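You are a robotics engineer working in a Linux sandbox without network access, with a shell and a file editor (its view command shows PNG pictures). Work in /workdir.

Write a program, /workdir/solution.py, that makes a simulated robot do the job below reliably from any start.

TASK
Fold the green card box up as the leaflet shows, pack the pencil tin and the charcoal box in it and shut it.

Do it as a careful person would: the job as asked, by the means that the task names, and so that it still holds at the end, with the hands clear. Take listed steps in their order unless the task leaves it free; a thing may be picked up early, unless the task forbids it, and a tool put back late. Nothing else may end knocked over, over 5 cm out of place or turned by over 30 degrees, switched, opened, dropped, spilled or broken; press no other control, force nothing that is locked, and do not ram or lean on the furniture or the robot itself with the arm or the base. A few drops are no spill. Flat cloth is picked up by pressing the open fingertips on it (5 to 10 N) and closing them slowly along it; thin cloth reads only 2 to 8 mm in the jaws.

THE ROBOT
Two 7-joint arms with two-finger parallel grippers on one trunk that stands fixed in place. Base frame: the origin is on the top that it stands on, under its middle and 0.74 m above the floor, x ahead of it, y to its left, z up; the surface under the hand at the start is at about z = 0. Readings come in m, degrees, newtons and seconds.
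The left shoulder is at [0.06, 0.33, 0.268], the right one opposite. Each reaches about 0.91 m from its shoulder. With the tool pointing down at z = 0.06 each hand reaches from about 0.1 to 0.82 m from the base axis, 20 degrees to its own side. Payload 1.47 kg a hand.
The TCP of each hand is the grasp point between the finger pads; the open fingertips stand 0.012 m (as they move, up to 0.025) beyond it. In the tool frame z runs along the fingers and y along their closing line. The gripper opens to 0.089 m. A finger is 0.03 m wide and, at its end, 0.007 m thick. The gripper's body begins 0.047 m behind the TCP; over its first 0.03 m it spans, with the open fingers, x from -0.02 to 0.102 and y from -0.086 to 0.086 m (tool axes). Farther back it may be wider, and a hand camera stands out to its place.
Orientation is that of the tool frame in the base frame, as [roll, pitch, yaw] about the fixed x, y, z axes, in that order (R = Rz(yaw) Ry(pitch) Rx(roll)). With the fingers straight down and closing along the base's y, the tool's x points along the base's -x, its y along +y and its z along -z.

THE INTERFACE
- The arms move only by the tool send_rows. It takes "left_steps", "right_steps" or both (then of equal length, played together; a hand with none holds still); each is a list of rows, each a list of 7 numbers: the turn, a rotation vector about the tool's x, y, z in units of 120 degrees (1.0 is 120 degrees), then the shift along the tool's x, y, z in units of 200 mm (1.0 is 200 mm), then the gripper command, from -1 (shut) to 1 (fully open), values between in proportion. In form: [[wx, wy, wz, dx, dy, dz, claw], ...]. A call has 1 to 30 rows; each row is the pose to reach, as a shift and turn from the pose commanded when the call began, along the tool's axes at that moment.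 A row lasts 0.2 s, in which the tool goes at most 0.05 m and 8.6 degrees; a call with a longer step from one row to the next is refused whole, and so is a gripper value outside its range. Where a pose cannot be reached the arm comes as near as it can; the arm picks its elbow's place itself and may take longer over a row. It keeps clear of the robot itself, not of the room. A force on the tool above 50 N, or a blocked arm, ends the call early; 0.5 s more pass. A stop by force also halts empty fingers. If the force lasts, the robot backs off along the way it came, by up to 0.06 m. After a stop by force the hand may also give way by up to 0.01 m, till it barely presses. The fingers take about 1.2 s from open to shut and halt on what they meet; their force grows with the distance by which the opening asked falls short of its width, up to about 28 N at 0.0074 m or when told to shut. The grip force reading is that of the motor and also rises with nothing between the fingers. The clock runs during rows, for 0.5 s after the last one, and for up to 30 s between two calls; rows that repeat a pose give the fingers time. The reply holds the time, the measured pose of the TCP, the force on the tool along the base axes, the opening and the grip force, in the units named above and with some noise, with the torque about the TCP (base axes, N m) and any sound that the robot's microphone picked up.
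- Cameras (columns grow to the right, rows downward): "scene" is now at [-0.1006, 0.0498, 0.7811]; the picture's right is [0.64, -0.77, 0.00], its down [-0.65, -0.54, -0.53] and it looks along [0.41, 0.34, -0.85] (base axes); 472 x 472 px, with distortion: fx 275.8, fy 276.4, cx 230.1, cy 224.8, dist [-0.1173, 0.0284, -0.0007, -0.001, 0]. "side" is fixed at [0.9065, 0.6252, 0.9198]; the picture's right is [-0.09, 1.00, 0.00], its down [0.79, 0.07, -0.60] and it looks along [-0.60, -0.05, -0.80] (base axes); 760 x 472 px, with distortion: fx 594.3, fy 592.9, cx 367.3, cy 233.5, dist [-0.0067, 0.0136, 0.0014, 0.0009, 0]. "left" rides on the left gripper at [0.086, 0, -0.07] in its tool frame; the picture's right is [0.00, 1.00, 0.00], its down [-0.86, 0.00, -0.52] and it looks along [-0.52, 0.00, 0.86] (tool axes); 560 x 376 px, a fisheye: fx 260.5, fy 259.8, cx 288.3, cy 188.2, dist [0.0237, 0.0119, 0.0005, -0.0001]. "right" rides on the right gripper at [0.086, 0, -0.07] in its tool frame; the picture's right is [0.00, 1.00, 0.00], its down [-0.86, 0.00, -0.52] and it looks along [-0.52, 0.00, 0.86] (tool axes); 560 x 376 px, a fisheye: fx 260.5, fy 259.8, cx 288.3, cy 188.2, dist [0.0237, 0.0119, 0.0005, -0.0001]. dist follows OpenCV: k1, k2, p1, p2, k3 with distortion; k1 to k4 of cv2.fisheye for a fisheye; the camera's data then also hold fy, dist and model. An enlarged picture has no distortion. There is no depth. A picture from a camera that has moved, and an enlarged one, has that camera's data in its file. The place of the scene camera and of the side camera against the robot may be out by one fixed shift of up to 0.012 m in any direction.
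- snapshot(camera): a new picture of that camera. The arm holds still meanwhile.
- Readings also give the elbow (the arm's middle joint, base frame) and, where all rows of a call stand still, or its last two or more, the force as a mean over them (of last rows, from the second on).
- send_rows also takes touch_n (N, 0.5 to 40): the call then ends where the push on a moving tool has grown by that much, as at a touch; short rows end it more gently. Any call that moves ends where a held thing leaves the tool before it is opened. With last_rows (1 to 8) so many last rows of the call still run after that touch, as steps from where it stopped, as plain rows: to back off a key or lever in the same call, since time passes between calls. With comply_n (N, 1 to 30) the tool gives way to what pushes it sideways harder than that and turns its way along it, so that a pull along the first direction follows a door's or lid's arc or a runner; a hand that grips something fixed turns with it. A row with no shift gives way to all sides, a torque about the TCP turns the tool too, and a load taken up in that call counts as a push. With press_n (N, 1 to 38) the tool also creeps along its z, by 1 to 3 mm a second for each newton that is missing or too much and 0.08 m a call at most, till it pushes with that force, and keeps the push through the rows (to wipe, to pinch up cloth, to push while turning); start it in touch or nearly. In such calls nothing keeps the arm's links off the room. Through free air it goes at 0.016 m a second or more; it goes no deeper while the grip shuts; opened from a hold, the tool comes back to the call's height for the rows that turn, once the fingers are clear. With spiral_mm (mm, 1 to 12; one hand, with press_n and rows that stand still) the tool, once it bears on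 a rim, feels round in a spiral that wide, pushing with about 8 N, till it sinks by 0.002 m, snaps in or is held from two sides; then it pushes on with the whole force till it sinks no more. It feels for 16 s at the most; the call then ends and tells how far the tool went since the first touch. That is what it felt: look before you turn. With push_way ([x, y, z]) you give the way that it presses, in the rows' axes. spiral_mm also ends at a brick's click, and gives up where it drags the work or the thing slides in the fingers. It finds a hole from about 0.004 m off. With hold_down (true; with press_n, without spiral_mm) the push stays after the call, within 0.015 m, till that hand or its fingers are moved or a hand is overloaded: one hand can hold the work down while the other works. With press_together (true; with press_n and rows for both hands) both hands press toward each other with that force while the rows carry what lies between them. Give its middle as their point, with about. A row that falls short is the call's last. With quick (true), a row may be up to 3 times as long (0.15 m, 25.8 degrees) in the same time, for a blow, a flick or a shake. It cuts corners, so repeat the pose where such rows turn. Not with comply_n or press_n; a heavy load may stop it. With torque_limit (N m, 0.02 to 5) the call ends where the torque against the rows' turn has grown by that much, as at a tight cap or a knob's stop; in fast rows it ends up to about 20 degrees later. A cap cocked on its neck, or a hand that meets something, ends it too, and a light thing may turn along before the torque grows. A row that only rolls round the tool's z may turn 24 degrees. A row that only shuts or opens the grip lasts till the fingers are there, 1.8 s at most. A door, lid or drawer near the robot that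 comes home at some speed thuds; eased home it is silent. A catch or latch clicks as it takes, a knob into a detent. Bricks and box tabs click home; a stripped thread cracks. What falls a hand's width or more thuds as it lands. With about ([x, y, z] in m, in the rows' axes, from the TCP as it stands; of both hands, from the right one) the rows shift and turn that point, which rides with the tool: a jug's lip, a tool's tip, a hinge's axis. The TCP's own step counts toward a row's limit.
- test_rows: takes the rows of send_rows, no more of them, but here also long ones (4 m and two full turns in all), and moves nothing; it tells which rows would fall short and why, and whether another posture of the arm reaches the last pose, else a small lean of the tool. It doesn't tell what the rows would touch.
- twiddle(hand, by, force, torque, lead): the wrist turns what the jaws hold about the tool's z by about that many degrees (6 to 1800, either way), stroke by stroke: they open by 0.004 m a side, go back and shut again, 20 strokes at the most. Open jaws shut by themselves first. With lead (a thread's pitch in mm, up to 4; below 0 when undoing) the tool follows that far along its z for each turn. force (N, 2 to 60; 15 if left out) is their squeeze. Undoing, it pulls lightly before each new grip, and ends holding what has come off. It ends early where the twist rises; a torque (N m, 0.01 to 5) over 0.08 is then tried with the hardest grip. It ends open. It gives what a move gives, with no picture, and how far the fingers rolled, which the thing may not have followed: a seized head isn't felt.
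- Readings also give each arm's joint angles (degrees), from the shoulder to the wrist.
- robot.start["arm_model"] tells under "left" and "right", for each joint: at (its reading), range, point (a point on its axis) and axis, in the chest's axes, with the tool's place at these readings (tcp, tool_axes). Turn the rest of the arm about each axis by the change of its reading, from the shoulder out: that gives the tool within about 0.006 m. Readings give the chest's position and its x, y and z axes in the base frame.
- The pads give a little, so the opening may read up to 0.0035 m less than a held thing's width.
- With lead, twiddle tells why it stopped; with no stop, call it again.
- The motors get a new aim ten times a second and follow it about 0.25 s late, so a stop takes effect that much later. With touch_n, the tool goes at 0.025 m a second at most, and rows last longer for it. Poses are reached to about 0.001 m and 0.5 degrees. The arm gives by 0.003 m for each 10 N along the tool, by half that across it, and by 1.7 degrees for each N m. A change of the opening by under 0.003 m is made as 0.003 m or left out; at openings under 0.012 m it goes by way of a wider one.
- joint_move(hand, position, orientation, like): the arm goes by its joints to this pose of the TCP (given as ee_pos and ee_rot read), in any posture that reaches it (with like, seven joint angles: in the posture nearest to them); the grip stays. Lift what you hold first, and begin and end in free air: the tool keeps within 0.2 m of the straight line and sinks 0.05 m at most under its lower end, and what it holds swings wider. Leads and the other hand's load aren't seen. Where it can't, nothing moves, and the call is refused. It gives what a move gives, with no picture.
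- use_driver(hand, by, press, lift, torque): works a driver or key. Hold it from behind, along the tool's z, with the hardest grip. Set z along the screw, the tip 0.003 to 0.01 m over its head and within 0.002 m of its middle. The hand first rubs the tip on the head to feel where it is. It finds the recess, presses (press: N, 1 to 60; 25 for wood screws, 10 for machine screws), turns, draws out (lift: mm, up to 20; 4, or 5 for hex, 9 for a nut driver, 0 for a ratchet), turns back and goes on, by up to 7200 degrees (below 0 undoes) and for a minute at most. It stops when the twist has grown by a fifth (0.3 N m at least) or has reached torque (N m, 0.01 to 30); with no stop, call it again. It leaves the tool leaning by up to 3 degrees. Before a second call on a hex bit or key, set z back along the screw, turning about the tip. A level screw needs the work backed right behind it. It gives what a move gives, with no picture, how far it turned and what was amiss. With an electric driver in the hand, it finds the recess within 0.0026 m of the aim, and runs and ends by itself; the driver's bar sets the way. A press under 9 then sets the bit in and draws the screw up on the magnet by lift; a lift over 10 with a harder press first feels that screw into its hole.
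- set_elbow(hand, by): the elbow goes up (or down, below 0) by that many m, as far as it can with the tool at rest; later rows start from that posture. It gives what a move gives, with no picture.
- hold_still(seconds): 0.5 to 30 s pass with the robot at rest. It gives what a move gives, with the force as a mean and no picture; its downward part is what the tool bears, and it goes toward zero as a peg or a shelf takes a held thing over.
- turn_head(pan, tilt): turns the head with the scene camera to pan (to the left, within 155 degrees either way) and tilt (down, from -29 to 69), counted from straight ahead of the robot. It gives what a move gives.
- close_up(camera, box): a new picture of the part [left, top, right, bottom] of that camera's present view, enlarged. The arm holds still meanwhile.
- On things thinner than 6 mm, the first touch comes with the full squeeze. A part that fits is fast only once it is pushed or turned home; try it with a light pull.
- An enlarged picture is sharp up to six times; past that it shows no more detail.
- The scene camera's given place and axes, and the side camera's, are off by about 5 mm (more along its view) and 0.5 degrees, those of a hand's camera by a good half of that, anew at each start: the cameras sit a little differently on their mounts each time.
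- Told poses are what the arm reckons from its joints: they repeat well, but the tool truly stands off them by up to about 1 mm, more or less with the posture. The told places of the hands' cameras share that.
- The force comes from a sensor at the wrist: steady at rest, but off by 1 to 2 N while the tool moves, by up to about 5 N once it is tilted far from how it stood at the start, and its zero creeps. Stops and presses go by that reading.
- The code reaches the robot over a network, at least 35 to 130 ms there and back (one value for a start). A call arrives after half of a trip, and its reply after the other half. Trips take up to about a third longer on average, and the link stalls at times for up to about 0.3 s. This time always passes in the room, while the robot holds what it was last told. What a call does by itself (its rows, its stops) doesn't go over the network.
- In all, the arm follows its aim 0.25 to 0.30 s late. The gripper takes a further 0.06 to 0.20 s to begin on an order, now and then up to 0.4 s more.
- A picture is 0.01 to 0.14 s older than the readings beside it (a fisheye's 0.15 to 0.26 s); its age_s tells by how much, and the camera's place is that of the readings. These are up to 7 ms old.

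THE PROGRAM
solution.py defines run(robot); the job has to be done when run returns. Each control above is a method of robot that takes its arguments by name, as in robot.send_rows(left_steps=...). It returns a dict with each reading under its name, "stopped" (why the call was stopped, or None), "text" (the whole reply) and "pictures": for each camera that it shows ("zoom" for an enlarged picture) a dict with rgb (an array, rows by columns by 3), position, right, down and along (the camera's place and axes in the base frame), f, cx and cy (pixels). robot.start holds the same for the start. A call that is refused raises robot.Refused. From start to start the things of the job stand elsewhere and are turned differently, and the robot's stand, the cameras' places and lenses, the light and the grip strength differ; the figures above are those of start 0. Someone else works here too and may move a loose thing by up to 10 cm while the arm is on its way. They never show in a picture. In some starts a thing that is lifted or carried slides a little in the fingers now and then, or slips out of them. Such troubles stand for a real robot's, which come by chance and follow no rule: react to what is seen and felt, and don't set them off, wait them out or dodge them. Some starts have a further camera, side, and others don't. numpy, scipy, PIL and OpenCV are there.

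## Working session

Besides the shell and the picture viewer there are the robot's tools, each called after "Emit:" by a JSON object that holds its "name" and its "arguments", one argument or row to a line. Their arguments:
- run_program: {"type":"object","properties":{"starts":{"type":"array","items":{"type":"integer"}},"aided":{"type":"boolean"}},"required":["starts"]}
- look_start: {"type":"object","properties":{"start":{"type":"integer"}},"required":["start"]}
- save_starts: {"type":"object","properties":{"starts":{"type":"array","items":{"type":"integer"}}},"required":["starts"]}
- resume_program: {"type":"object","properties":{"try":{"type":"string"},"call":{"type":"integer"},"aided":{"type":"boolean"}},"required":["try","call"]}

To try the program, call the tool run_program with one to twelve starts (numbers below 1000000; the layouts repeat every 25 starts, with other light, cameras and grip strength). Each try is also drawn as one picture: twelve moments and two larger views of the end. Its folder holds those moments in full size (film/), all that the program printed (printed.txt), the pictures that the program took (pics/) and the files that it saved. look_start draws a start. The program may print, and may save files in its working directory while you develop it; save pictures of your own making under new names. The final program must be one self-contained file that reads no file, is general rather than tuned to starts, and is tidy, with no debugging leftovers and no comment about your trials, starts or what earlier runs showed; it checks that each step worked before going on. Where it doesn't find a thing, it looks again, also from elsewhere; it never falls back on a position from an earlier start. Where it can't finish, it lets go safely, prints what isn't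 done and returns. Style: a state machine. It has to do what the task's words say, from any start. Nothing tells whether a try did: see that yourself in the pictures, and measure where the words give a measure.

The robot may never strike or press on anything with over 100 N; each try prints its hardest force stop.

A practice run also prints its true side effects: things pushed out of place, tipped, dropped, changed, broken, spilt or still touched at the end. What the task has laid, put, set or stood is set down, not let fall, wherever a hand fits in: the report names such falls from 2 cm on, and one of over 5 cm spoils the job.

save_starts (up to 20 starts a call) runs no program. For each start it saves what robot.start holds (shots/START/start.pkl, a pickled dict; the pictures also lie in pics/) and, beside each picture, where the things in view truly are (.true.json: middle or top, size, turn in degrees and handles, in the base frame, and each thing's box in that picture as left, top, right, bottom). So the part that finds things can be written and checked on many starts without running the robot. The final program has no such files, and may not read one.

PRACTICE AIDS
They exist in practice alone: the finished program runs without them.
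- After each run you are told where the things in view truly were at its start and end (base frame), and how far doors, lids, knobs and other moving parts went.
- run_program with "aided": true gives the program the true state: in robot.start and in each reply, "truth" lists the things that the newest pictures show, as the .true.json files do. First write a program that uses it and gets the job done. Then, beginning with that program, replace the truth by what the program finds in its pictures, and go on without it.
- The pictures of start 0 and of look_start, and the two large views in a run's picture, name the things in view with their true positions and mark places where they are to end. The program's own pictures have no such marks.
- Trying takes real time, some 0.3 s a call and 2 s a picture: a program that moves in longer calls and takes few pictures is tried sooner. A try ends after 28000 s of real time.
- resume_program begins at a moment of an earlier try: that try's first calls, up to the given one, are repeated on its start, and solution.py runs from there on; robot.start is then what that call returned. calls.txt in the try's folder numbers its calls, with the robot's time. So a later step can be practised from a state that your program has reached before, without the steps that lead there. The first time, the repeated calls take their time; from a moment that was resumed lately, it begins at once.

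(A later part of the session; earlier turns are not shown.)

```bash
cd /workdir && cat src/40_arms.py
```

```text
# ---------------------------------------------------------------------------------- moving the arms

def polar(hand, M):
    """A pose as azimuth, radius and height about the shoulder, the fingers' lean (two numbers) and their roll."""
    offset = M[:3, 3] - SHOULDER[hand]
    R = rz(-heading(offset)) @ M[:3, :3]
    lean = unit(np.cross(-UP, R[:, 2])) * np.degrees(np.arccos(np.clip(-R[2, 2], -1, 1)))
    return np.array([heading(offset), norm(offset[:2]), M[2, 3], lean[0], lean[1], heading(spin(lean).T @ R[:, 0])])


def from_polar(hand, q):
    azimuth, radius, height, _, _, roll = q.T
    position = np.stack([radius * cos(azimuth), radius * sin(azimuth), height], -1) + SHOULDER[hand] * [1, 1, 0]
    return pose(rz(azimuth) @ spin(q[:, 3:] * [1, 1, 0]) @ down(roll), position)


def rows_between(a, b):
    """About how many rows it takes from one polar pose to another."""
    azimuth, radius, height, lean_x, lean_y, roll = (b - a).T
    length = np.sqrt((np.radians(azimuth) * (a + b).T[1] / 2) ** 2 + radius ** 2 + height ** 2)
    return np.maximum(length / 0.038, np.sqrt(lean_x ** 2 + lean_y ** 2 + (azimuth + roll) ** 2) / 7.6) + 0.1 * length / 0.038


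class Arms:
    """Both arms: their last readings and orders, straight moves, and ways round what stands in the room."""

    def __init__(self, robot):
        self.robot, self.reading, self.heard = robot, robot.start, ""
        self.aim = {hand: self.pose(hand) for hand in HANDS}
        self.opening = {hand: self.width(hand) for hand in HANDS}
        self.room, self.clutter = None, None
        self.busy, self.loaded = None, None

    def call(self, control, **arguments):
        try:
            reply = getattr(self.robot, control)(**arguments)
        except self.robot.Refused as refusal:
            raise Failed(f"{control} was refused: {refusal}") from refusal
        self.reading = {**self.reading, **reply}
        self.heard += str(reply.get("heard", ""))
        return reply

    def pose(self, hand):
        turn = Rotation.from_euler("xyz", self.reading[f"{hand}_ee_rot"], degrees=True)
        return pose(turn.as_matrix(), self.reading[f"{hand}_ee_pos"])

    def width(self, hand):
        return self.reading[f"{hand}_gripper_width"]

    def force(self, hand):
        return np.array(self.reading[f"{hand}_ft_force"])

    def joints(self, hand):
        return np.array(self.reading[f"{hand}_joint angles"]) * MIRROR[hand]

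    def balls(self, hand):
        return posture(hand, self.pose(hand), self.width(hand), self.joints(hand))[:2]

    def wait(self, seconds):
        self.call("hold_still", seconds=float(seconds))

    def row(self, hand, goal, width):
        aim = self.aim[hand]
        step = aim[:3, :3].T @ (goal[:3, 3] - aim[:3, 3])
        return np.r_[turn_between(aim, goal) / 120, step / 0.2, np.clip(width / 0.0445 - 1, -1, 1)]

    def move(self, hand, *waypoints, step=0.04, turn=8.0, pause=0, **options):
        """Goes straight through poses or (pose, opening) pairs. Tells whether touch_n ended the move."""
        track, start, opening = [], self.aim[hand], self.opening[hand]
        for waypoint in waypoints:
            goal, width = waypoint if isinstance(waypoint, tuple) else (waypoint, opening)
            distance, angle = gap(start, goal)
            n = int(np.ceil(max(distance / step, angle / turn, abs(width - opening) / 0.015, 1) - 1e-6))
            track += [(between(start, goal, i / n), opening + (width - opening) * i / n) for i in range(1, n + 1)]
            start, opening = goal, width
        track += [(start, opening)] * pause
        for _ in range(len(track) + 5):
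            rows = list(itertools.takewhile(lambda r: abs(r).max() <= 1, (self.row(hand, *entry) for entry in track[:30])))
            reply = self.call("send_rows", **{f"{hand}_steps": np.array(rows).tolist()}, **options)
            stopped, done = reply["stopped"], len(rows)
            if stopped and (number := re.search(r"row (\d+)", stopped)):
                done = min(int(number.group(1)), done)
            self.aim[hand], self.opening[hand] = track[done - 1]
            if any("out of reach" in key for key in reply) and gap(self.aim[hand], self.pose(hand))[0] > 0.006:
                stopped = stopped or "it falls short"
            if stopped or "press_n" in options:
                self.aim[hand] = self.pose(hand)
            if stopped and "touch_n" in options and "as much as" in stopped:
                return True
            if stopped and ("left the tool" not in stopped or hand == self.loaded):
                raise Failed(f"the {hand} arm was stopped: {stopped}")
            track = track[done - 1 if stopped else done:]
            if not track:
                return False
        raise Failed(f"the {hand} arm keeps being stopped")

    def arrive(self, hand, tolerance=0.0012):
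        """Makes sure, in free air, that the hand is where it was sent."""
        goal = self.aim[hand]
        for attempt in range(4):
            distance, angle = gap(self.pose(hand), goal)
            if distance < tolerance * max(1, attempt) and angle < 0.7 * max(1, attempt):
                return
            if attempt == 0:
                self.wait(0.5)
                continue
            self.aim[hand] = self.pose(hand)
            if attempt == 3 or distance > 0.05:
                raise Failed(f"the {hand} hand doesn't get to where it was sent")
            self.move(hand, goal, step=0.01, pause=2)

    def straighten(self, hand):
        """Brings the elbow back up to the posture that the plans reckon with; the hand stays."""
        planned = posture(hand, self.aim[hand], self.width(hand))[0]
        for _ in range(6):
            drift = norm(self.balls(hand)[0] - planned).max()
            if drift < 0.03:
                return
            self.call("set_elbow", hand=hand, by=0.2)
            if norm(self.balls(hand)[0] - planned).max() > drift - 0.01:
                return

    def grip(self, hand, width):
        self.move(hand, (self.aim[hand], width), pause=2)
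        return self.width(hand)

    def lift(self, hand, height, step=0.02):
        """Straight up, to a TCP at least that high."""
        self.move(hand, shift(z=max(0, height - self.aim[hand][2, 3])) @ self.aim[hand], step=step)
        self.aim[hand] = self.pose(hand)

    def clearance(self, hand, poses, width, clutter, others, joints=None):
        """The room left at each pose, also toward the things on the table and a set of balls."""
        centres, radii, free = self.room.fit(hand, poses, width, joints)
        tool = some((centres, radii), LOWER_BALLS)
        if hand == self.loaded:
            load = apply(poses, [(0.045, 0, 0.005), (-0.045, 0, 0.005)])
            tool = np.hstack([tool[0], load]), np.r_[tool[1], 0.028, 0.028]
            free = np.minimum(free, np.minimum(self.room.to_furniture(load), self.room.to_robot(load)).min(-1) - 0.028)
        free = np.minimum.reduce([free, (tool[0][..., 2] - tool[1]).min(-1), apart(tool, (clutter, 0.005))])
        return free if others is None else np.minimum(free, apart((centres, radii), others))

    def way(self, hand, goal, width, others):
        """The quickest of many ways to the goal that keeps clear, as a list of poses, or None."""
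        ends, random = np.array([polar(hand, self.aim[hand]), polar(hand, goal)]), np.random.default_rng(0)
        vias = ends + random.random((700, 2, 1)) ** 3 * (ends[::-1] - ends) * 0.6
        scale = np.linspace(0, 1, len(vias))[:, None] ** 0.7
        vias += random.normal(size=vias.shape) * scale[..., None] * [10, 0, 0, 5, 5, 15]
        vias[..., 1] += scale * (random.uniform(0.22, 0.5, vias.shape[:2]) - vias[..., 1]) * (random.random(vias.shape[:2]) < 0.6)
        vias[..., 2] = np.minimum(vias[..., 2] + scale * random.uniform(0, 0.4, vias.shape[:2]), max(TRAVEL_Z, ends[:, 2].max()))
        erect = random.random(len(vias)) < scale[:, 0] / 2
        vias[erect, :, 3:] = ends[:, 3:] * [0.3, 0.3, 1]
        effort = rows_between(ends[0], vias[:, 0]) + rows_between(vias[:, 0], vias[:, 1]) + rows_between(vias[:, 1], ends[1])
        clutter, wanted = self.clutter(), solve(hand, goal)
        at_ends = self.clearance(hand, np.array([self.aim[hand], goal]), width, clutter, others, np.array([self.joints(hand), wanted]))
        for i in np.argsort(effort + (10 * vias[..., 2].sum(1) if hand == self.loaded else 0)):
            corners = [ends[0], *vias[i], ends[1]]
            steps = [np.linspace(a, b, int(rows_between(a, b) + 1.5) + 1)[1:] for a, b in zip(corners, corners[1:])]
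            poses = from_polar(hand, np.vstack(steps))
            away = norm(poses[:, None, :3, 3] - [self.aim[hand][:3, 3], goal[:3, 3]])
            needed = np.minimum(0.012, (at_ends - 0.003 + 0.1 * away).min(1))
            if (self.clearance(hand, poses[::2], width, clutter, others) < needed[::2] - 0.03).any():
                continue
            joints = np.array(list(itertools.accumulate(poses, lambda seed, M: solve(hand, M, seed), initial=self.joints(hand)))[1:])
            if abs(joints[-1] - wanted)[3:].max() < 35 and (self.clearance(hand, poses, width, clutter, others, joints) >= needed).all():
                return list(poses)
        return None

    def follow(self, hand, path, width):
        self.move(hand, *[(M, width) for M in path[:1]], *path[1:], step=0.025 if hand == self.loaded else 0.045, turn=8.4)
        self.straighten(hand)
        self.arrive(hand)

    def give_way(self, hand, balls):
        """Takes the arm to the nearest resting pose that is clear of these balls."""
        now, width = polar(hand, self.aim[hand]), self.opening[hand]
        rests = np.array(list(itertools.product(range(-135, 136, 15), (0.27, 0.34, 0.42, 0.5, 0.6), (0.2, TRAVEL_Z), [0], [0],
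                                                {np.clip(now[5], -140, 140), now[5] / 2})))
        poses = from_polar(hand, rests)
        good = np.nonzero(self.clearance(hand, poses, width, self.clutter(), None) > 0.015)[0]
        good = good[in_parts(lambda part: apart(posture(hand, part, width), balls), poses[good], 50) > 0.03]
        for i in good[np.argsort(rows_between(now, rests[good]))][:6]:
            if path := self.way(hand, poses[i], width, self.balls(OTHER[hand])):
                return self.follow(hand, path, width)
        raise Failed(f"the {hand} arm finds nowhere to rest")

    def make_room(self, hand, poses, width):
        """An idle other arm gives way to the hand at these poses."""
        other, (centres, radii, _) = OTHER[hand], posture(hand, np.array(poses), width)
        if other != self.busy and apart((centres, radii), self.balls(other)).min() < 0.015:
            self.give_way(other, (centres.reshape(-1, 3), np.tile(radii, len(centres))))

    def travel(self, hand, goal, width, then=()):
        """Takes the hand to the goal. An idle other arm gives way, also to the poses that then follow."""
        other, wide = OTHER[hand], max(width, self.width(hand))
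        self.aim[hand] = self.pose(hand)
        self.make_room(hand, [goal, *then], wide)
        path = self.way(hand, goal, wide, self.balls(other))
        if not path and other != self.busy and (path := self.way(hand, goal, wide, None)):
            self.make_room(hand, [*path, *then], wide)
        if not path:
            raise Failed(f"the {hand} arm finds no clear way")
        self.follow(hand, path, width)
```

```bash
cd /workdir && cat src/50_shot.py src/55_eyes.py src/60_skills.py
```

```text
# ---------------------------------------------------------------------------------- pictures

HAND_CAMERA = pose(np.array([[0, 1, 0], [-0.856, 0, -0.517], [-0.517, 0, 0.856]]).T, (0.086, 0, -0.07))


def fixed_balls():
    """Balls that cover the mast, the arms' columns and their base plates."""
    parts = MAST + list(COLUMN.values())
    balls = np.array([(*centre, radius) for a, b, radius in parts for centre in np.linspace(a, b, int(norm(np.subtract(b, a)) / radius) + 2)])
    return balls[:, :3], balls[:, 3]


def joined(*sets):
    return np.vstack([balls[0] for balls in sets]), np.concatenate([balls[1] for balls in sets])


def hidden(eye, points, balls):
    """Whether a ball stands between the eye and each point. Balls at the eye itself don't count."""
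    centres, radii = balls[0] - eye, balls[1]
    far = norm(centres) > np.maximum(radii + 0.005, 0.055)
    rays = points - eye
    along = np.clip(unit(rays) @ centres[far].T, 0, norm(rays)[..., None])
    return (dot(centres, centres)[far] - 2 * along * (unit(rays) @ centres[far].T) + along ** 2 < radii[far] ** 2).any(-1)


class Shot:
    """A picture, its camera's pose, and the balls of the robot that may hide things in it."""

    def __init__(self, picture, balls, hand=None):
        self.picture, self.balls, self.hand = picture, balls, hand
        axes = Rotation.from_matrix(np.array([picture["right"], picture["down"], picture["along"]]).T).as_matrix()
        self.told = self.camera = pose(axes, picture["position"])

    def project(self, points):
        """Columns and rows of the points, and whether they are in the picture."""
        picture, k = self.picture, self.picture.get("dist")
        x, y, z = coordinates(np.linalg.inv(self.camera), points)
        off_axis = np.arctan2(np.hypot(x, y), z)
        if picture.get("model") == "fisheye":
            scale = off_axis * np.polyval([*k[::-1], 1], off_axis ** 2) / (np.hypot(x, y) + 1e-12)
            u, v, inside = x * scale, y * scale, off_axis < 1.1
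        else:
            u, v, inside = x / np.maximum(z, 0.01), y / np.maximum(z, 0.01), off_axis < 0.93
            if k is not None:
                r2 = np.minimum(u * u + v * v, 2)
                scale = np.polyval([k[4], k[1], k[0], 1], r2)
                u, v = (u * scale + 2 * k[2] * u * v + k[3] * (r2 + 2 * u * u), v * scale + k[2] * (r2 + 2 * v * v) + 2 * k[3] * u * v)
        pixels = np.stack([picture["f"] * u + picture["cx"], picture.get("fy", picture["f"]) * v + picture["cy"]], -1)
        return pixels, inside & ((pixels > 2) & (pixels < np.array(picture["rgb"].shape[1::-1]) - 3)).all(-1)


class Eyes:
    """What is known of the box and the loose things, and the looks that keep it up to date."""

    def __init__(self, arms):
        self.arms, arms.clutter = arms, self.solid_points
        self.place, self.angles, self.items = None, dict.fromkeys(PANELS, 0.0), {}
        self.packed, self.mounts, self.tied = set(), {}, None
        self.random = np.random.default_rng(0)

    def box(self):
        """The box's pose; while a hand holds it, it goes where that hand goes."""
        if not self.tied:
            return flat(self.place)
        hand, position = self.tied
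        return flat(self.place + (self.arms.pose(hand)[:3, 3] - position) * [1, 1, 0])

    def tie(self, hand):
        if self.place is not None:
            self.place = place_of(self.box())
        self.tied = (hand, self.arms.pose(hand)[:3, 3]) if hand else None

    def loose(self):
        return {name: place for name, place in self.items.items() if name not in self.packed}

    def forget(self, name):
        self.packed.add(name)

    def remember(self, name, place):
        self.packed.discard(name)
        self.items[name] = place

    def solid_points(self, without=None):
        points = [np.array([[0, 0, -1.0]])]
        if self.place is not None:
            points.append(apply(self.box(), card_points(self.angles, 0.03)))
        points += [apply(flat(place), rim(rectangle(*ITEMS[name]), 0.02)[0]) for name, place in self.loose().items() if name != without]
        return np.vstack(points)

    def shot(self, camera):
        picture = self.arms.call("snapshot", camera=camera)["pictures"][camera]
        return Shot(picture, joined(fixed_balls(), *map(self.arms.balls, HANDS)), camera if camera in HANDS else None)

    def view(self, points, hands=HANDS, rolls=(-150, 150)):
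        """Takes a free hand to where its camera sees the points well, and takes a picture."""
        arms, options, count = self.arms, [], 400
        middle, size = points.mean(0), norm(points - points.mean(0)).max()
        for hand in (hand for hand in hands if hand != arms.busy):
            width, other = arms.opening[hand], arms.balls(OTHER[hand])
            lean = np.maximum(0, self.random.uniform(-40, 50, count))
            R = rz(heading(middle - SHOULDER[hand])) @ ry(-lean) @ down(self.random.uniform(*rolls, count))
            aims = middle + self.random.normal(0, 0.05, (count, 3)) * [1, 1, 0]
            distance = self.random.uniform(0.18, 0.3 + size, (count, 1))
            poses = pose(R, aims - distance * (R @ HAND_CAMERA[:3, 2]) - R @ HAND_CAMERA[:3, 3])
            poses = poses[(poses[:, 2, 3] > 0.09) & (poses[:, 2, 3] < TRAVEL_Z)]
            free = arms.clearance(hand, poses, width, self.solid_points(), other if arms.busy else None)
            for M in poses[free > 0.015]:
                camera, (centres, radii, _) = M @ HAND_CAMERA, posture(hand, M, width)
                x, y, z = coordinates(np.linalg.inv(camera), points)
                seen = (abs(np.arctan2(x, z)) < 0.9) & (abs(np.arctan2(y, z)) < 0.62)
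                seen &= ~hidden(camera[:3, 3], points, joined(fixed_balls(), other, (centres, radii)))
                worth = (seen * np.minimum(1, 0.2 / norm(points - camera[:3, 3])) ** 0.4).mean()
                worth += 0.15 * (hand in self.mounts) - 0.3 * (apart((centres, radii), other) < 0.015)
                options.append((worth - 0.004 * rows_between(polar(hand, arms.aim[hand]), polar(hand, M)), hand, M))
        if not options:
            raise Failed("no hand finds a place to look from")
        _, hand, M = max(options, key=lambda option: option[0])
        arms.travel(hand, M, arms.opening[hand])
        return self.shot(hand)


# ---------------------------------------------------------------------------------- handiwork

HOLD_FORCE, DRAG_FORCE, EAR_FOLD = 26, 8, 161
FOLDS = {"side": (152, 8, 4.5), "wing": (157, 8, 4.5), "flap": (112, 1, 16)}    # over-fold to, seconds there, hand's tilt


class Hands:
    """What the hands do to the box and to the loose things."""

    def __init__(self, arms, eyes):
        self.arms, self.eyes = arms, eyes
        self.holding, self.push_way = None, None
        self.follows = 0.65

    def box(self):
        return self.eyes.box()

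    # -- holding the card down

    def hold(self, station):
        hand, M = station.hands[STEADY], station.poses[0][0]
        if self.holding == (hand, M.tolist()):
            return False
        self.release()
        arms, B = self.arms, self.box()

        def at(z):
            return B @ shift(z=z) @ M

        arms.travel(hand, at(0.09), 0, [at(0.004)])
        if arms.move(hand, at(0.012), step=0.005, touch_n=6):
            raise Failed("something is in the holding hand's way")
        arms.move(hand, at(0.004), step=0.003)
        fingers = at(0)[:3, 2]
        self.push_way = unit(-UP - 0.35 * unit(fingers * [1, 1, 0]))
        arms.busy, self.holding = hand, (hand, M.tolist())
        force = HOLD_FORCE * min(1, (0.8 / norm((at(0)[:3, 3] - SHOULDER[hand])[:2])) ** 2.5)
        arms.move(hand, pause=10, press_n=force, hold_down=True, push_way=(at(0)[:3, :3].T @ self.push_way).tolist())
        if arms.force(hand)[2] < HOLD_FORCE / 2:
            raise Failed("the holding hand doesn't bear on the card")
        self.eyes.tie(hand)
        return True

    def release(self):
        """Tells whether a hand was holding the card down."""
        if not self.holding:
            return False
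        arms, hand = self.arms, self.holding[0]
        path = pose(p=np.linspace(0, 0.08, 3)[:, None] * UP - 0.018 * self.push_way) @ arms.pose(hand)
        arms.make_room(hand, path, 0)
        self.eyes.tie(None)
        self.holding, arms.busy, arms.aim[hand] = None, None, arms.pose(hand)
        arms.move(hand, *path, step=0.02)
        arms.arrive(hand, 0.003)
        return True

    # -- folding

    def land(self, hand, at, then):
        """Sets the fingertips on the table and tells at what height they met it; at(z) is the pose for a height."""
        arms = self.arms
        arms.travel(hand, *at(0.085), then)
        if arms.move(hand, at(0.025), at(0.007), step=0.005, touch_n=5):
            raise Failed("the fingers came down on something")
        arms.arrive(hand)
        arms.move(hand, at(-0.004), step=0.003, touch_n=1.5)
        height = arms.aim[hand][2, 3] - at(0)[0][2, 3]
        if height > 0.0026:
            raise Failed("the fingers came down on the card")
        return height

    def fold(self, station):
        """Lifts a panel by its edge, folds it well past upright so that the crease takes a set, and lets it spring back."""
        arms, hand, name, need = self.arms, station.hands[WORKING], station.name, station.stage.needs[1]
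        goal, seconds, last_tilt = FOLDS[name.split()[-1]]
        crease, outline = PANELS[name][1:]
        first, last = apply(np.linalg.inv(crease), need.points[:2])
        length, crease = apply(np.linalg.inv(crease), outline)[:, 0].max(), crease @ shift(y=first[1])
        R, slide, width = crease[:3, :3].T @ station.turns[1], last[1] - first[1], need.width
        finger, radius = np.sign(R[0, 1]), (length + CARD) * sin(39) + 0.001

        def at(u, z, v=0.0, tilt=4.5):
            return self.box() @ crease @ tip(ry(tilt) @ R, (u, v, z), width, finger), width

        def lifting(angle):
            return at(length * cos(angle) - 0.0015 * sin(angle) - 0.011, table + (length + CARD) * sin(angle))

        def over(angle):
            return at(radius * cos(angle) + 0.0015 * sin(angle), table + 0.0015 + radius * sin(angle) - 0.0015 * cos(angle),
                      np.interp(angle, [85, 115], [0, slide]), last_tilt)

        def folded():
            u, _, z = apply(np.linalg.inv(self.box() @ crease) @ arms.pose(hand), [tip_offset(arms.width(hand), finger)])[0]
            return np.degrees(np.arctan2(z - table - 0.0015, u) + np.arcsin(0.0015 / np.hypot(u, z)))

        if self.eyes.angles[name] < 45:
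            table = self.land(hand, lambda z: at(length + 0.012, z), self.box() @ station.poses[1])
            for top in (30, 39, 39, 39, 39):
                arms.move(hand, at(length + 0.002, table), at(length - 0.0055, table), *map(lifting, np.linspace(0, top, 9)), pause=3)
                if top > 35 and 2 < arms.force(hand) @ (self.box() @ crease)[:3, 0] < 9:
                    break
                arms.move(hand, at(length + 0.008, table + length * sin(top)), at(length + 0.008, table + 0.0005), pause=1)
            else:
                raise Failed(f"the {name} doesn't come up")
        else:
            table, outside = 0.0007, length * cos(self.eyes.angles[name]) + 0.016
            arms.travel(hand, *at(outside, 0.085), self.box() @ station.poses[1])
            arms.move(hand, at(outside, table + radius), step=0.01)
        arms.move(hand, at(0.002, table + radius, tilt=last_tilt), step=0.005, turn=3, pause=1)
        angle = goal
        arms.move(hand, *map(over, np.linspace(90, angle, 9)[1:]), step=0.02, pause=1)
        while folded() < goal - 1 and angle < goal + 20:
            angle += min(8, 1.2 * (goal - folded()))
            arms.move(hand, over(angle), pause=2)
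        arms.wait(seconds)
        arms.move(hand, *map(over, np.arange(angle - 15, 114, -15)),
                  *[at(u, z, slide, last_tilt) for u, z in ((0, radius), (0.012, radius), (0.025, 0.085))], step=0.02)

    def ear(self, station):
        """Sweeps an ear round its upright crease with the shut fingers, then sets its side wall upright again."""
        arms, hand, R, B = self.arms, station.hands[WORKING], station.turns[1], self.box()
        s, end = np.sign(station.stage.needs[1].points[0, :2])

        def at(angle, off=0.0015, z=0.01):
            along, outward = np.array([-s * sin(angle), end * cos(angle), 0]), np.array([s * cos(angle), end * sin(angle), 0])
            corner = np.clip(4 * R.T @ outward, -1, 1) * [0.015, 0.012, 0]
            return B @ tip(R, np.array([s * 0.0865, end * 0.0782, z]) + 0.042 * along + off * outward + R @ corner)

        def beside(x, z):
            return B @ tip(R, (s * (x + (0.015 if abs(R[0, 0]) > 0.5 else 0.012)), end * 0.05, z))

        start = np.clip(self.eyes.angles[station.name], 0, 60)
        arms.travel(hand, at(start, 0.022, 0.075), 0, B @ station.poses[1])
        if arms.move(hand, at(start, 0.022), step=0.005, touch_n=5):
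            raise Failed("the fingers came down on something")
        arms.move(hand, *map(at, np.linspace(start, 90, 8)), *map(at, np.linspace(90, EAR_FOLD, 8)[1:]))
        arms.wait(5)
        arms.move(hand, *map(at, np.linspace(EAR_FOLD, 70, 6)[1:]), at(70, z=0.075), beside(0.11, 0.075), beside(0.11, 0.035))
        arms.move(hand, beside(0.085, 0.035), step=0.01, pause=1)
        arms.move(hand, beside(0.11, 0.035), beside(0.11, 0.085), step=0.02)

    def front_wall(self, station):
        """Stands the front wall up, rolls its top and the inner wall over the ears, and presses the tabs into their slots."""
        arms, hand, crease = self.arms, station.hands[WORKING], PANELS["front wall"][1]
        R, length = crease[:3, :3].T @ station.turns[1], 0.1025
        outer = np.sign(R[0, 1])

        def at(u, z, tilt=6.5, width=0.04, finger=outer):
            return self.box() @ crease @ tip(ry(tilt) @ R, (u, 0, z), width, finger), width

        def arc(hinge, radius, angles):
            return [at(hinge + radius * cos(a) - 0.0015 * sin(a), table + (radius + 0.002) * sin(a)) for a in angles]

        def top(angle, depth=0.0):
            return at(-0.002 - 0.021 * sin(angle) + (0.002 - depth) * cos(angle),
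                      0.0507 + 0.021 * cos(angle) + (0.002 - depth) * sin(angle), 2)

        def inner(u, z, tilt=0.0, width=0.028):
            return at(u, z, tilt, width, -outer)

        def rolling(angle):
            u, z = -0.0066 - 0.041 * cos(angle) - 0.0005 * sin(angle), 0.0515 - 0.041 * sin(angle) + 0.0005 * cos(angle)
            across = np.array([0.002 - u, z - np.interp(angle, [10, 68], [0.025, 0.0135])])
            return inner(u, z, heading(across), norm(across))

        if self.eyes.angles["front wall"] < 25:
            table = self.land(hand, lambda z: at(length + 0.012, z), self.box() @ station.poses[1])
            for _ in range(3):
                enter = [at(u, table) for u in (length + 0.002, length - 0.0055, length - 0.011)]
                arms.move(hand, *enter, *arc(0.0525, 0.039, np.linspace(0, 48, 11)), pause=1)
                arms.move(hand, at(length + 0.008, table + 0.029), at(length + 0.008, table + 0.0005), pause=1)
                arms.move(hand, *enter, *arc(0, length - 0.013, np.r_[0, np.linspace(0, 45, 12)]), pause=3)
                if 1 < arms.force(hand) @ (self.box() @ crease)[:3, 0] < 8:
                    break
                arms.move(hand, at(length + 0.008, 0.065), at(length + 0.008, table + 0.0005), pause=1)
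            else:
                raise Failed("the front wall doesn't come up")
            arms.move(hand, at(0.03, 0.07), at(0, 0.071), step=0.01, pause=1)
            arms.move(hand, *[top(a, 0.007) for a in np.linspace(0, 75, 13)[1:]])
            arms.wait(8)
            arms.move(hand, *map(top, (60, 30, 0)), at(0.04, 0.085), at(0.08, 0.085), inner(0.055, 0.085, 38, 0.054), pause=1)
        else:
            arms.travel(hand, *inner(0.08, 0.1, 38, 0.054), self.box() @ station.poses[1])
            arms.move(hand, inner(0.055, 0.085, 38, 0.054))
        path = ((0.02, 0.084), (-0.005, 0.082), (-0.027, 0.074), (-0.042, 0.06))
        arms.move(hand, *[inner(u, z, 38, 0.054) for u, z in path], step=0.008, pause=1)
        arms.move(hand, *map(rolling, (10, 25, 40, 55)), step=0.004, turn=4, pause=1)
        arms.move(hand, inner(-0.022, 0.012), inner(-0.0235, 0.0048), step=0.004, pause=1)
        arms.move(hand, inner(-0.006, 0.0075, width=0), pause=3)
        pinched = arms.width(hand)
        arms.move(hand, inner(-0.018, 0.007, width=0.032), pause=1)
        arms.move(hand, inner(-0.018, 0.085, width=0.032), step=0.02)
        if pinched > 0.0125:
            raise Failed("the inner wall doesn't come home")
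        arms.move(hand, inner(-0.008, 0.075, width=0), inner(-0.008, 0.06, width=0), pause=1)
        arms.move(hand, inner(-0.008, 0.05, width=0), step=0.003, touch_n=2)
        arms.move(hand, pause=20, press_n=15)
        arms.lift(hand, 0.11)

    def back_wall(self, station):
        """One hand tips the tray, the other reaches under the lid and carries it up and over to set the back wall's crease."""
        arms, (steady, hand), B = self.arms, station.hands, self.box()
        grip = tip(station.turns[0], (0, FRONT_WALL_Y, 0.03))

        def at(y, z):
            return B @ tip(station.turns[1], (0, y, z))

        self.take_wall(steady, grip, B @ station.poses[0])
        B = self.box()
        arms.travel(hand, at(0.36, 0.1), 0, B @ station.poses[1])
        arms.move(steady, B @ shift(z=0.002) @ about(rx(12), (0, -0.083, 0)) @ grip, turn=3)
        arms.move(hand, at(0.36, 0.015), at(0.268, 0.015), step=0.025, pause=1)
        arms.move(steady, B @ grip, turn=3, pause=1)
        path = ((0.268, 0.03), (0.262, 0.055), (0.245, 0.085), (0.22, 0.11), (0.19, 0.13), (0.165, 0.135),
                (0.16, 0.1), (0.145, 0.06), (0.135, 0.03), (0.115, 0.033), (0.1, 0.038), (0.085, 0.04))
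        arms.move(hand, *[at(y, z) for y, z in path], step=0.01)
        arms.wait(8)
        arms.move(hand, at(0.13, 0.04), at(0.18, 0.06), at(0.22, 0.08), at(0.26, 0.12), step=0.02)
        self.leave_wall(steady)

    def lid(self, station):
        """One hand swings the lid over and down; the other backs the box, then tucks the flap in behind the front wall."""
        arms, (steady, hand), B = self.arms, station.hands, self.box()

        def face(y, z, tilt):
            return B @ tip(leaning(90, tilt, 180), (0, y, z), x=-0.015)

        def on_lid(wall, lid, along):
            way, out = np.array([0, cos(wall + lid), sin(wall + lid)]), np.array([0, sin(wall + lid), -cos(wall + lid)])
            hinge = np.array([0, 0.0815 + 0.0494 * cos(wall), 0.0015 + 0.0494 * sin(wall)])
            return B @ tip(station.turns[1], hinge + along * way + 0.008 * out)

        def swing(*path):
            steps = [q for a, b in zip(path, path[1:]) for q in np.linspace(a, b, 5)[1:]]
            arms.move(hand, *[on_lid(*q) for q in steps], step=0.02, pause=1)

        arms.travel(steady, face(-0.12, 0.11, 25), 0, B @ station.poses[0])
        if arms.move(steady, face(-0.11, 0.04, 25), step=0.005, touch_n=5):
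            raise Failed("the fingers came down on something")
        arms.move(steady, face(-0.084, 0.04, 25), step=0.01)
        arms.busy = steady
        wall, lid = self.eyes.angles["back wall"], self.eyes.angles["lid"]
        arms.travel(hand, B @ shift(y=0.03) @ np.linalg.inv(B) @ on_lid(wall - 3, lid - 7, 0.085), 0, B @ station.poses[1])
        swing((wall - 3, lid - 7, 0.085), (max(wall, 60), max(lid, 22), 0.08), (max(wall, 78), max(lid, 22), 0.075),
              (90, max(lid, 22), 0.07), (90, max(lid, 40), 0.064), (90, 55, 0.06), (90, 65, 0.058), (90, 73, 0.058))
        arms.move(steady, face(-0.1, 0.04, 25), face(-0.1, 0.058, 10), step=0.01)
        arms.move(steady, face(-0.068, 0.058, 10), step=0.003, pause=1)
        swing((90, 73, 0.058), (90, 78, 0.059), (90, 83, 0.06), (90, 88, 0.061), (90, 92, 0.062))
        arms.move(steady, face(-0.11, 0.06, 10), step=0.01)
        swing((90, 92, 0.062), (90, 97, 0.064), (90, 102, 0.066))
        arms.wait(3)
        arms.lift(hand, 0.15, step=0.01)
        arms.lift(steady, 0.13)
        arms.busy = None

    # -- moving the box

    def take_wall(self, hand, grip, then):
        arms, M = self.arms, self.box() @ grip
        arms.travel(hand, shift(z=0.06) @ M, 0.035, then)
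        if arms.move(hand, M, step=0.005, touch_n=4):
            raise Failed("the fingers came down on the wall")
        arms.busy = hand
        if not 0.0005 < arms.grip(hand, 0) < 0.013:
            raise Failed("the fingers don't hold the wall")
        self.eyes.tie(hand)

    def leave_wall(self, hand):
        self.eyes.tie(None)
        self.arms.busy = None
        self.arms.grip(hand, 0.035)
        self.arms.lift(hand, 0.12)

    def slide(self, route):
        """Takes the box by a wall and slides it along the route, as far as one grip reaches."""
        def reached(choice):
            free = self.arms.room.fit(choice[0], flat(route) @ choice[1], 0.035)[2]
            count = np.argmin(np.r_[free > 0, False])
            return count, min(free[:count].min(initial=1), ENOUGH), choice[0] in self.eyes.mounts

        hand, grip = max(itertools.product(HANDS, wall_grips(self.eyes.angles)), key=reached)
        route = route[:reached((hand, grip))[0]]
        if len(route) < 2:
            raise Failed("no grip takes the box along its way")
        card = apply(flat(route[::2]), card_points(self.eyes.angles, 0.05)).reshape(-1, 3)
        if apart(self.arms.balls(OTHER[hand]), (card, 0.0)) < 0.03:
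            self.arms.give_way(OTHER[hand], (card, 0.0))
        self.take_wall(hand, grip, flat(route) @ grip)
        self.arms.move(hand, *flat(route[1:]) @ grip, step=0.015, turn=4, pause=1)
        self.leave_wall(hand)
        self.eyes.place = route[-1]

    def drag(self, route):
        """Draws the flat blank some way along the route with the open fingertips; it follows them only in part."""
        arms, B = self.arms, self.box()
        wanted = (route[norm(route[:, :2] - route[0, :2]) < 0.08][-1] - route[0]) * [1, 1, 0]
        stroke = wanted / self.follows
        spots = apply(B, [(x, y, CARD) for x, y in ((0, 0), (0.04, 0), (-0.04, 0), (0, -0.06), (0, 0.08), (0, -0.11), (0, 0.2))])
        spots = spots[arms.room.on_table(spots) > 0.05] - (stroke - wanted) / 2
        strokes = np.array([[tip(down(camera), spot + s * stroke, 0.06) for s in (0, 0.5, 1)]
                            for spot in spots for camera in range(0, 360, 30)])
        free = np.array([arms.room.fit(hand, strokes, 0.06)[2].min(-1) for hand in HANDS])
        which, best = np.unravel_index(np.argmax(np.minimum(free, AMPLE)), free.shape)
        if free.max() <= 0:
            raise Failed("no hand can draw the blank along its way")
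        hand, start = HANDS[which], strokes[best, 0]
        arms.travel(hand, shift(z=0.05) @ start, 0.06, strokes[best])
        arms.move(hand, shift(z=0.012) @ start, step=0.02)
        arms.move(hand, shift(z=-0.004) @ start, step=0.004, touch_n=2)
        arms.move(hand, pause=8, press_n=DRAG_FORCE)
        arms.move(hand, pose(p=stroke) @ arms.aim[hand], step=0.005, pause=1, press_n=DRAG_FORCE)
        arms.lift(hand, 0.08)
        self.eyes.place = route[0] + wanted
        self.eyes.look_at_box()
        if norm(stroke) > 0.03:
            self.follows = np.clip(dot(self.eyes.place - route[0], stroke) / dot(stroke, stroke), 0.5, 0.9)

    # -- the loose things

    def pick(self, name, hand, grasps):
        """Takes the thing up by one of these grasps (poses in its own frame) and tells by which."""
        arms, width = self.arms, ITEMS[name][1]
        self.eyes.look_at_item(name, hand)
        free = self.grasp_room(name, hand, grasps, self.eyes.items[name][None])[0]
        if free.max() <= 0:
            raise Failed(f"the {hand} hand can't get at the {name}")
        grasp = grasps[np.argmax(np.minimum(free, ENOUGH))]
        M = flat(self.eyes.items[name]) @ grasp
        arms.travel(hand, shift(z=0.06) @ M, width + 0.028, [M])
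        if arms.move(hand, M, step=0.005, touch_n=4):
            raise Failed(f"the fingers came down on the {name}")
        if not -0.005 < arms.grip(hand, 0) - width < 0.003:
            raise Failed(f"the fingers don't hold the {name}")
        arms.loaded = hand
        self.eyes.forget(name)
        arms.move(hand, shift(z=0.04) @ M, step=0.015)
        return grasp

    def grasp_room(self, name, hand, grasps, places):
        """For each place of the thing and each grasp, the room that the hand has."""
        poses = flat(places)[:, None] @ grasps
        centres, radii, free = self.arms.room.fit(hand, poses, ITEMS[name][1] + 0.028)
        return np.minimum(free, apart((centres, radii), (self.eyes.solid_points(without=name), 0.0)))

    def put(self, name, hand, M, height):
        """Carries the thing to that height above the pose, sets it down there and lets go."""
        arms, width = self.arms, ITEMS[name][1]
        arms.travel(hand, shift(z=height) @ M, 0, [M])
        if arms.width(hand) < width - 0.006:
            raise Failed(f"the {name} is no longer in the fingers")
        arms.move(hand, shift(z=-0.006) @ M, step=0.004, touch_n=3)
        if arms.aim[hand][2, 3] - M[2, 3] > 0.014:
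            raise Failed(f"the {name} came down on something")
        arms.loaded = None
        arms.grip(hand, width + 0.01)
        arms.move(hand, shift(z=height + 0.01) @ arms.aim[hand], step=0.015)


def item_grasps(name, tilts):
    """Grasps across the thing's width, in its own frame, the plainest first."""
    return np.array([tip(ry(tilt) @ down(camera), (x, 0, 0.003 + 0.015 * sin(abs(tilt))), ITEMS[name][1])
                     for tilt in tilts for x in (0, 0.02, -0.02) for camera in (0, 180)])
```

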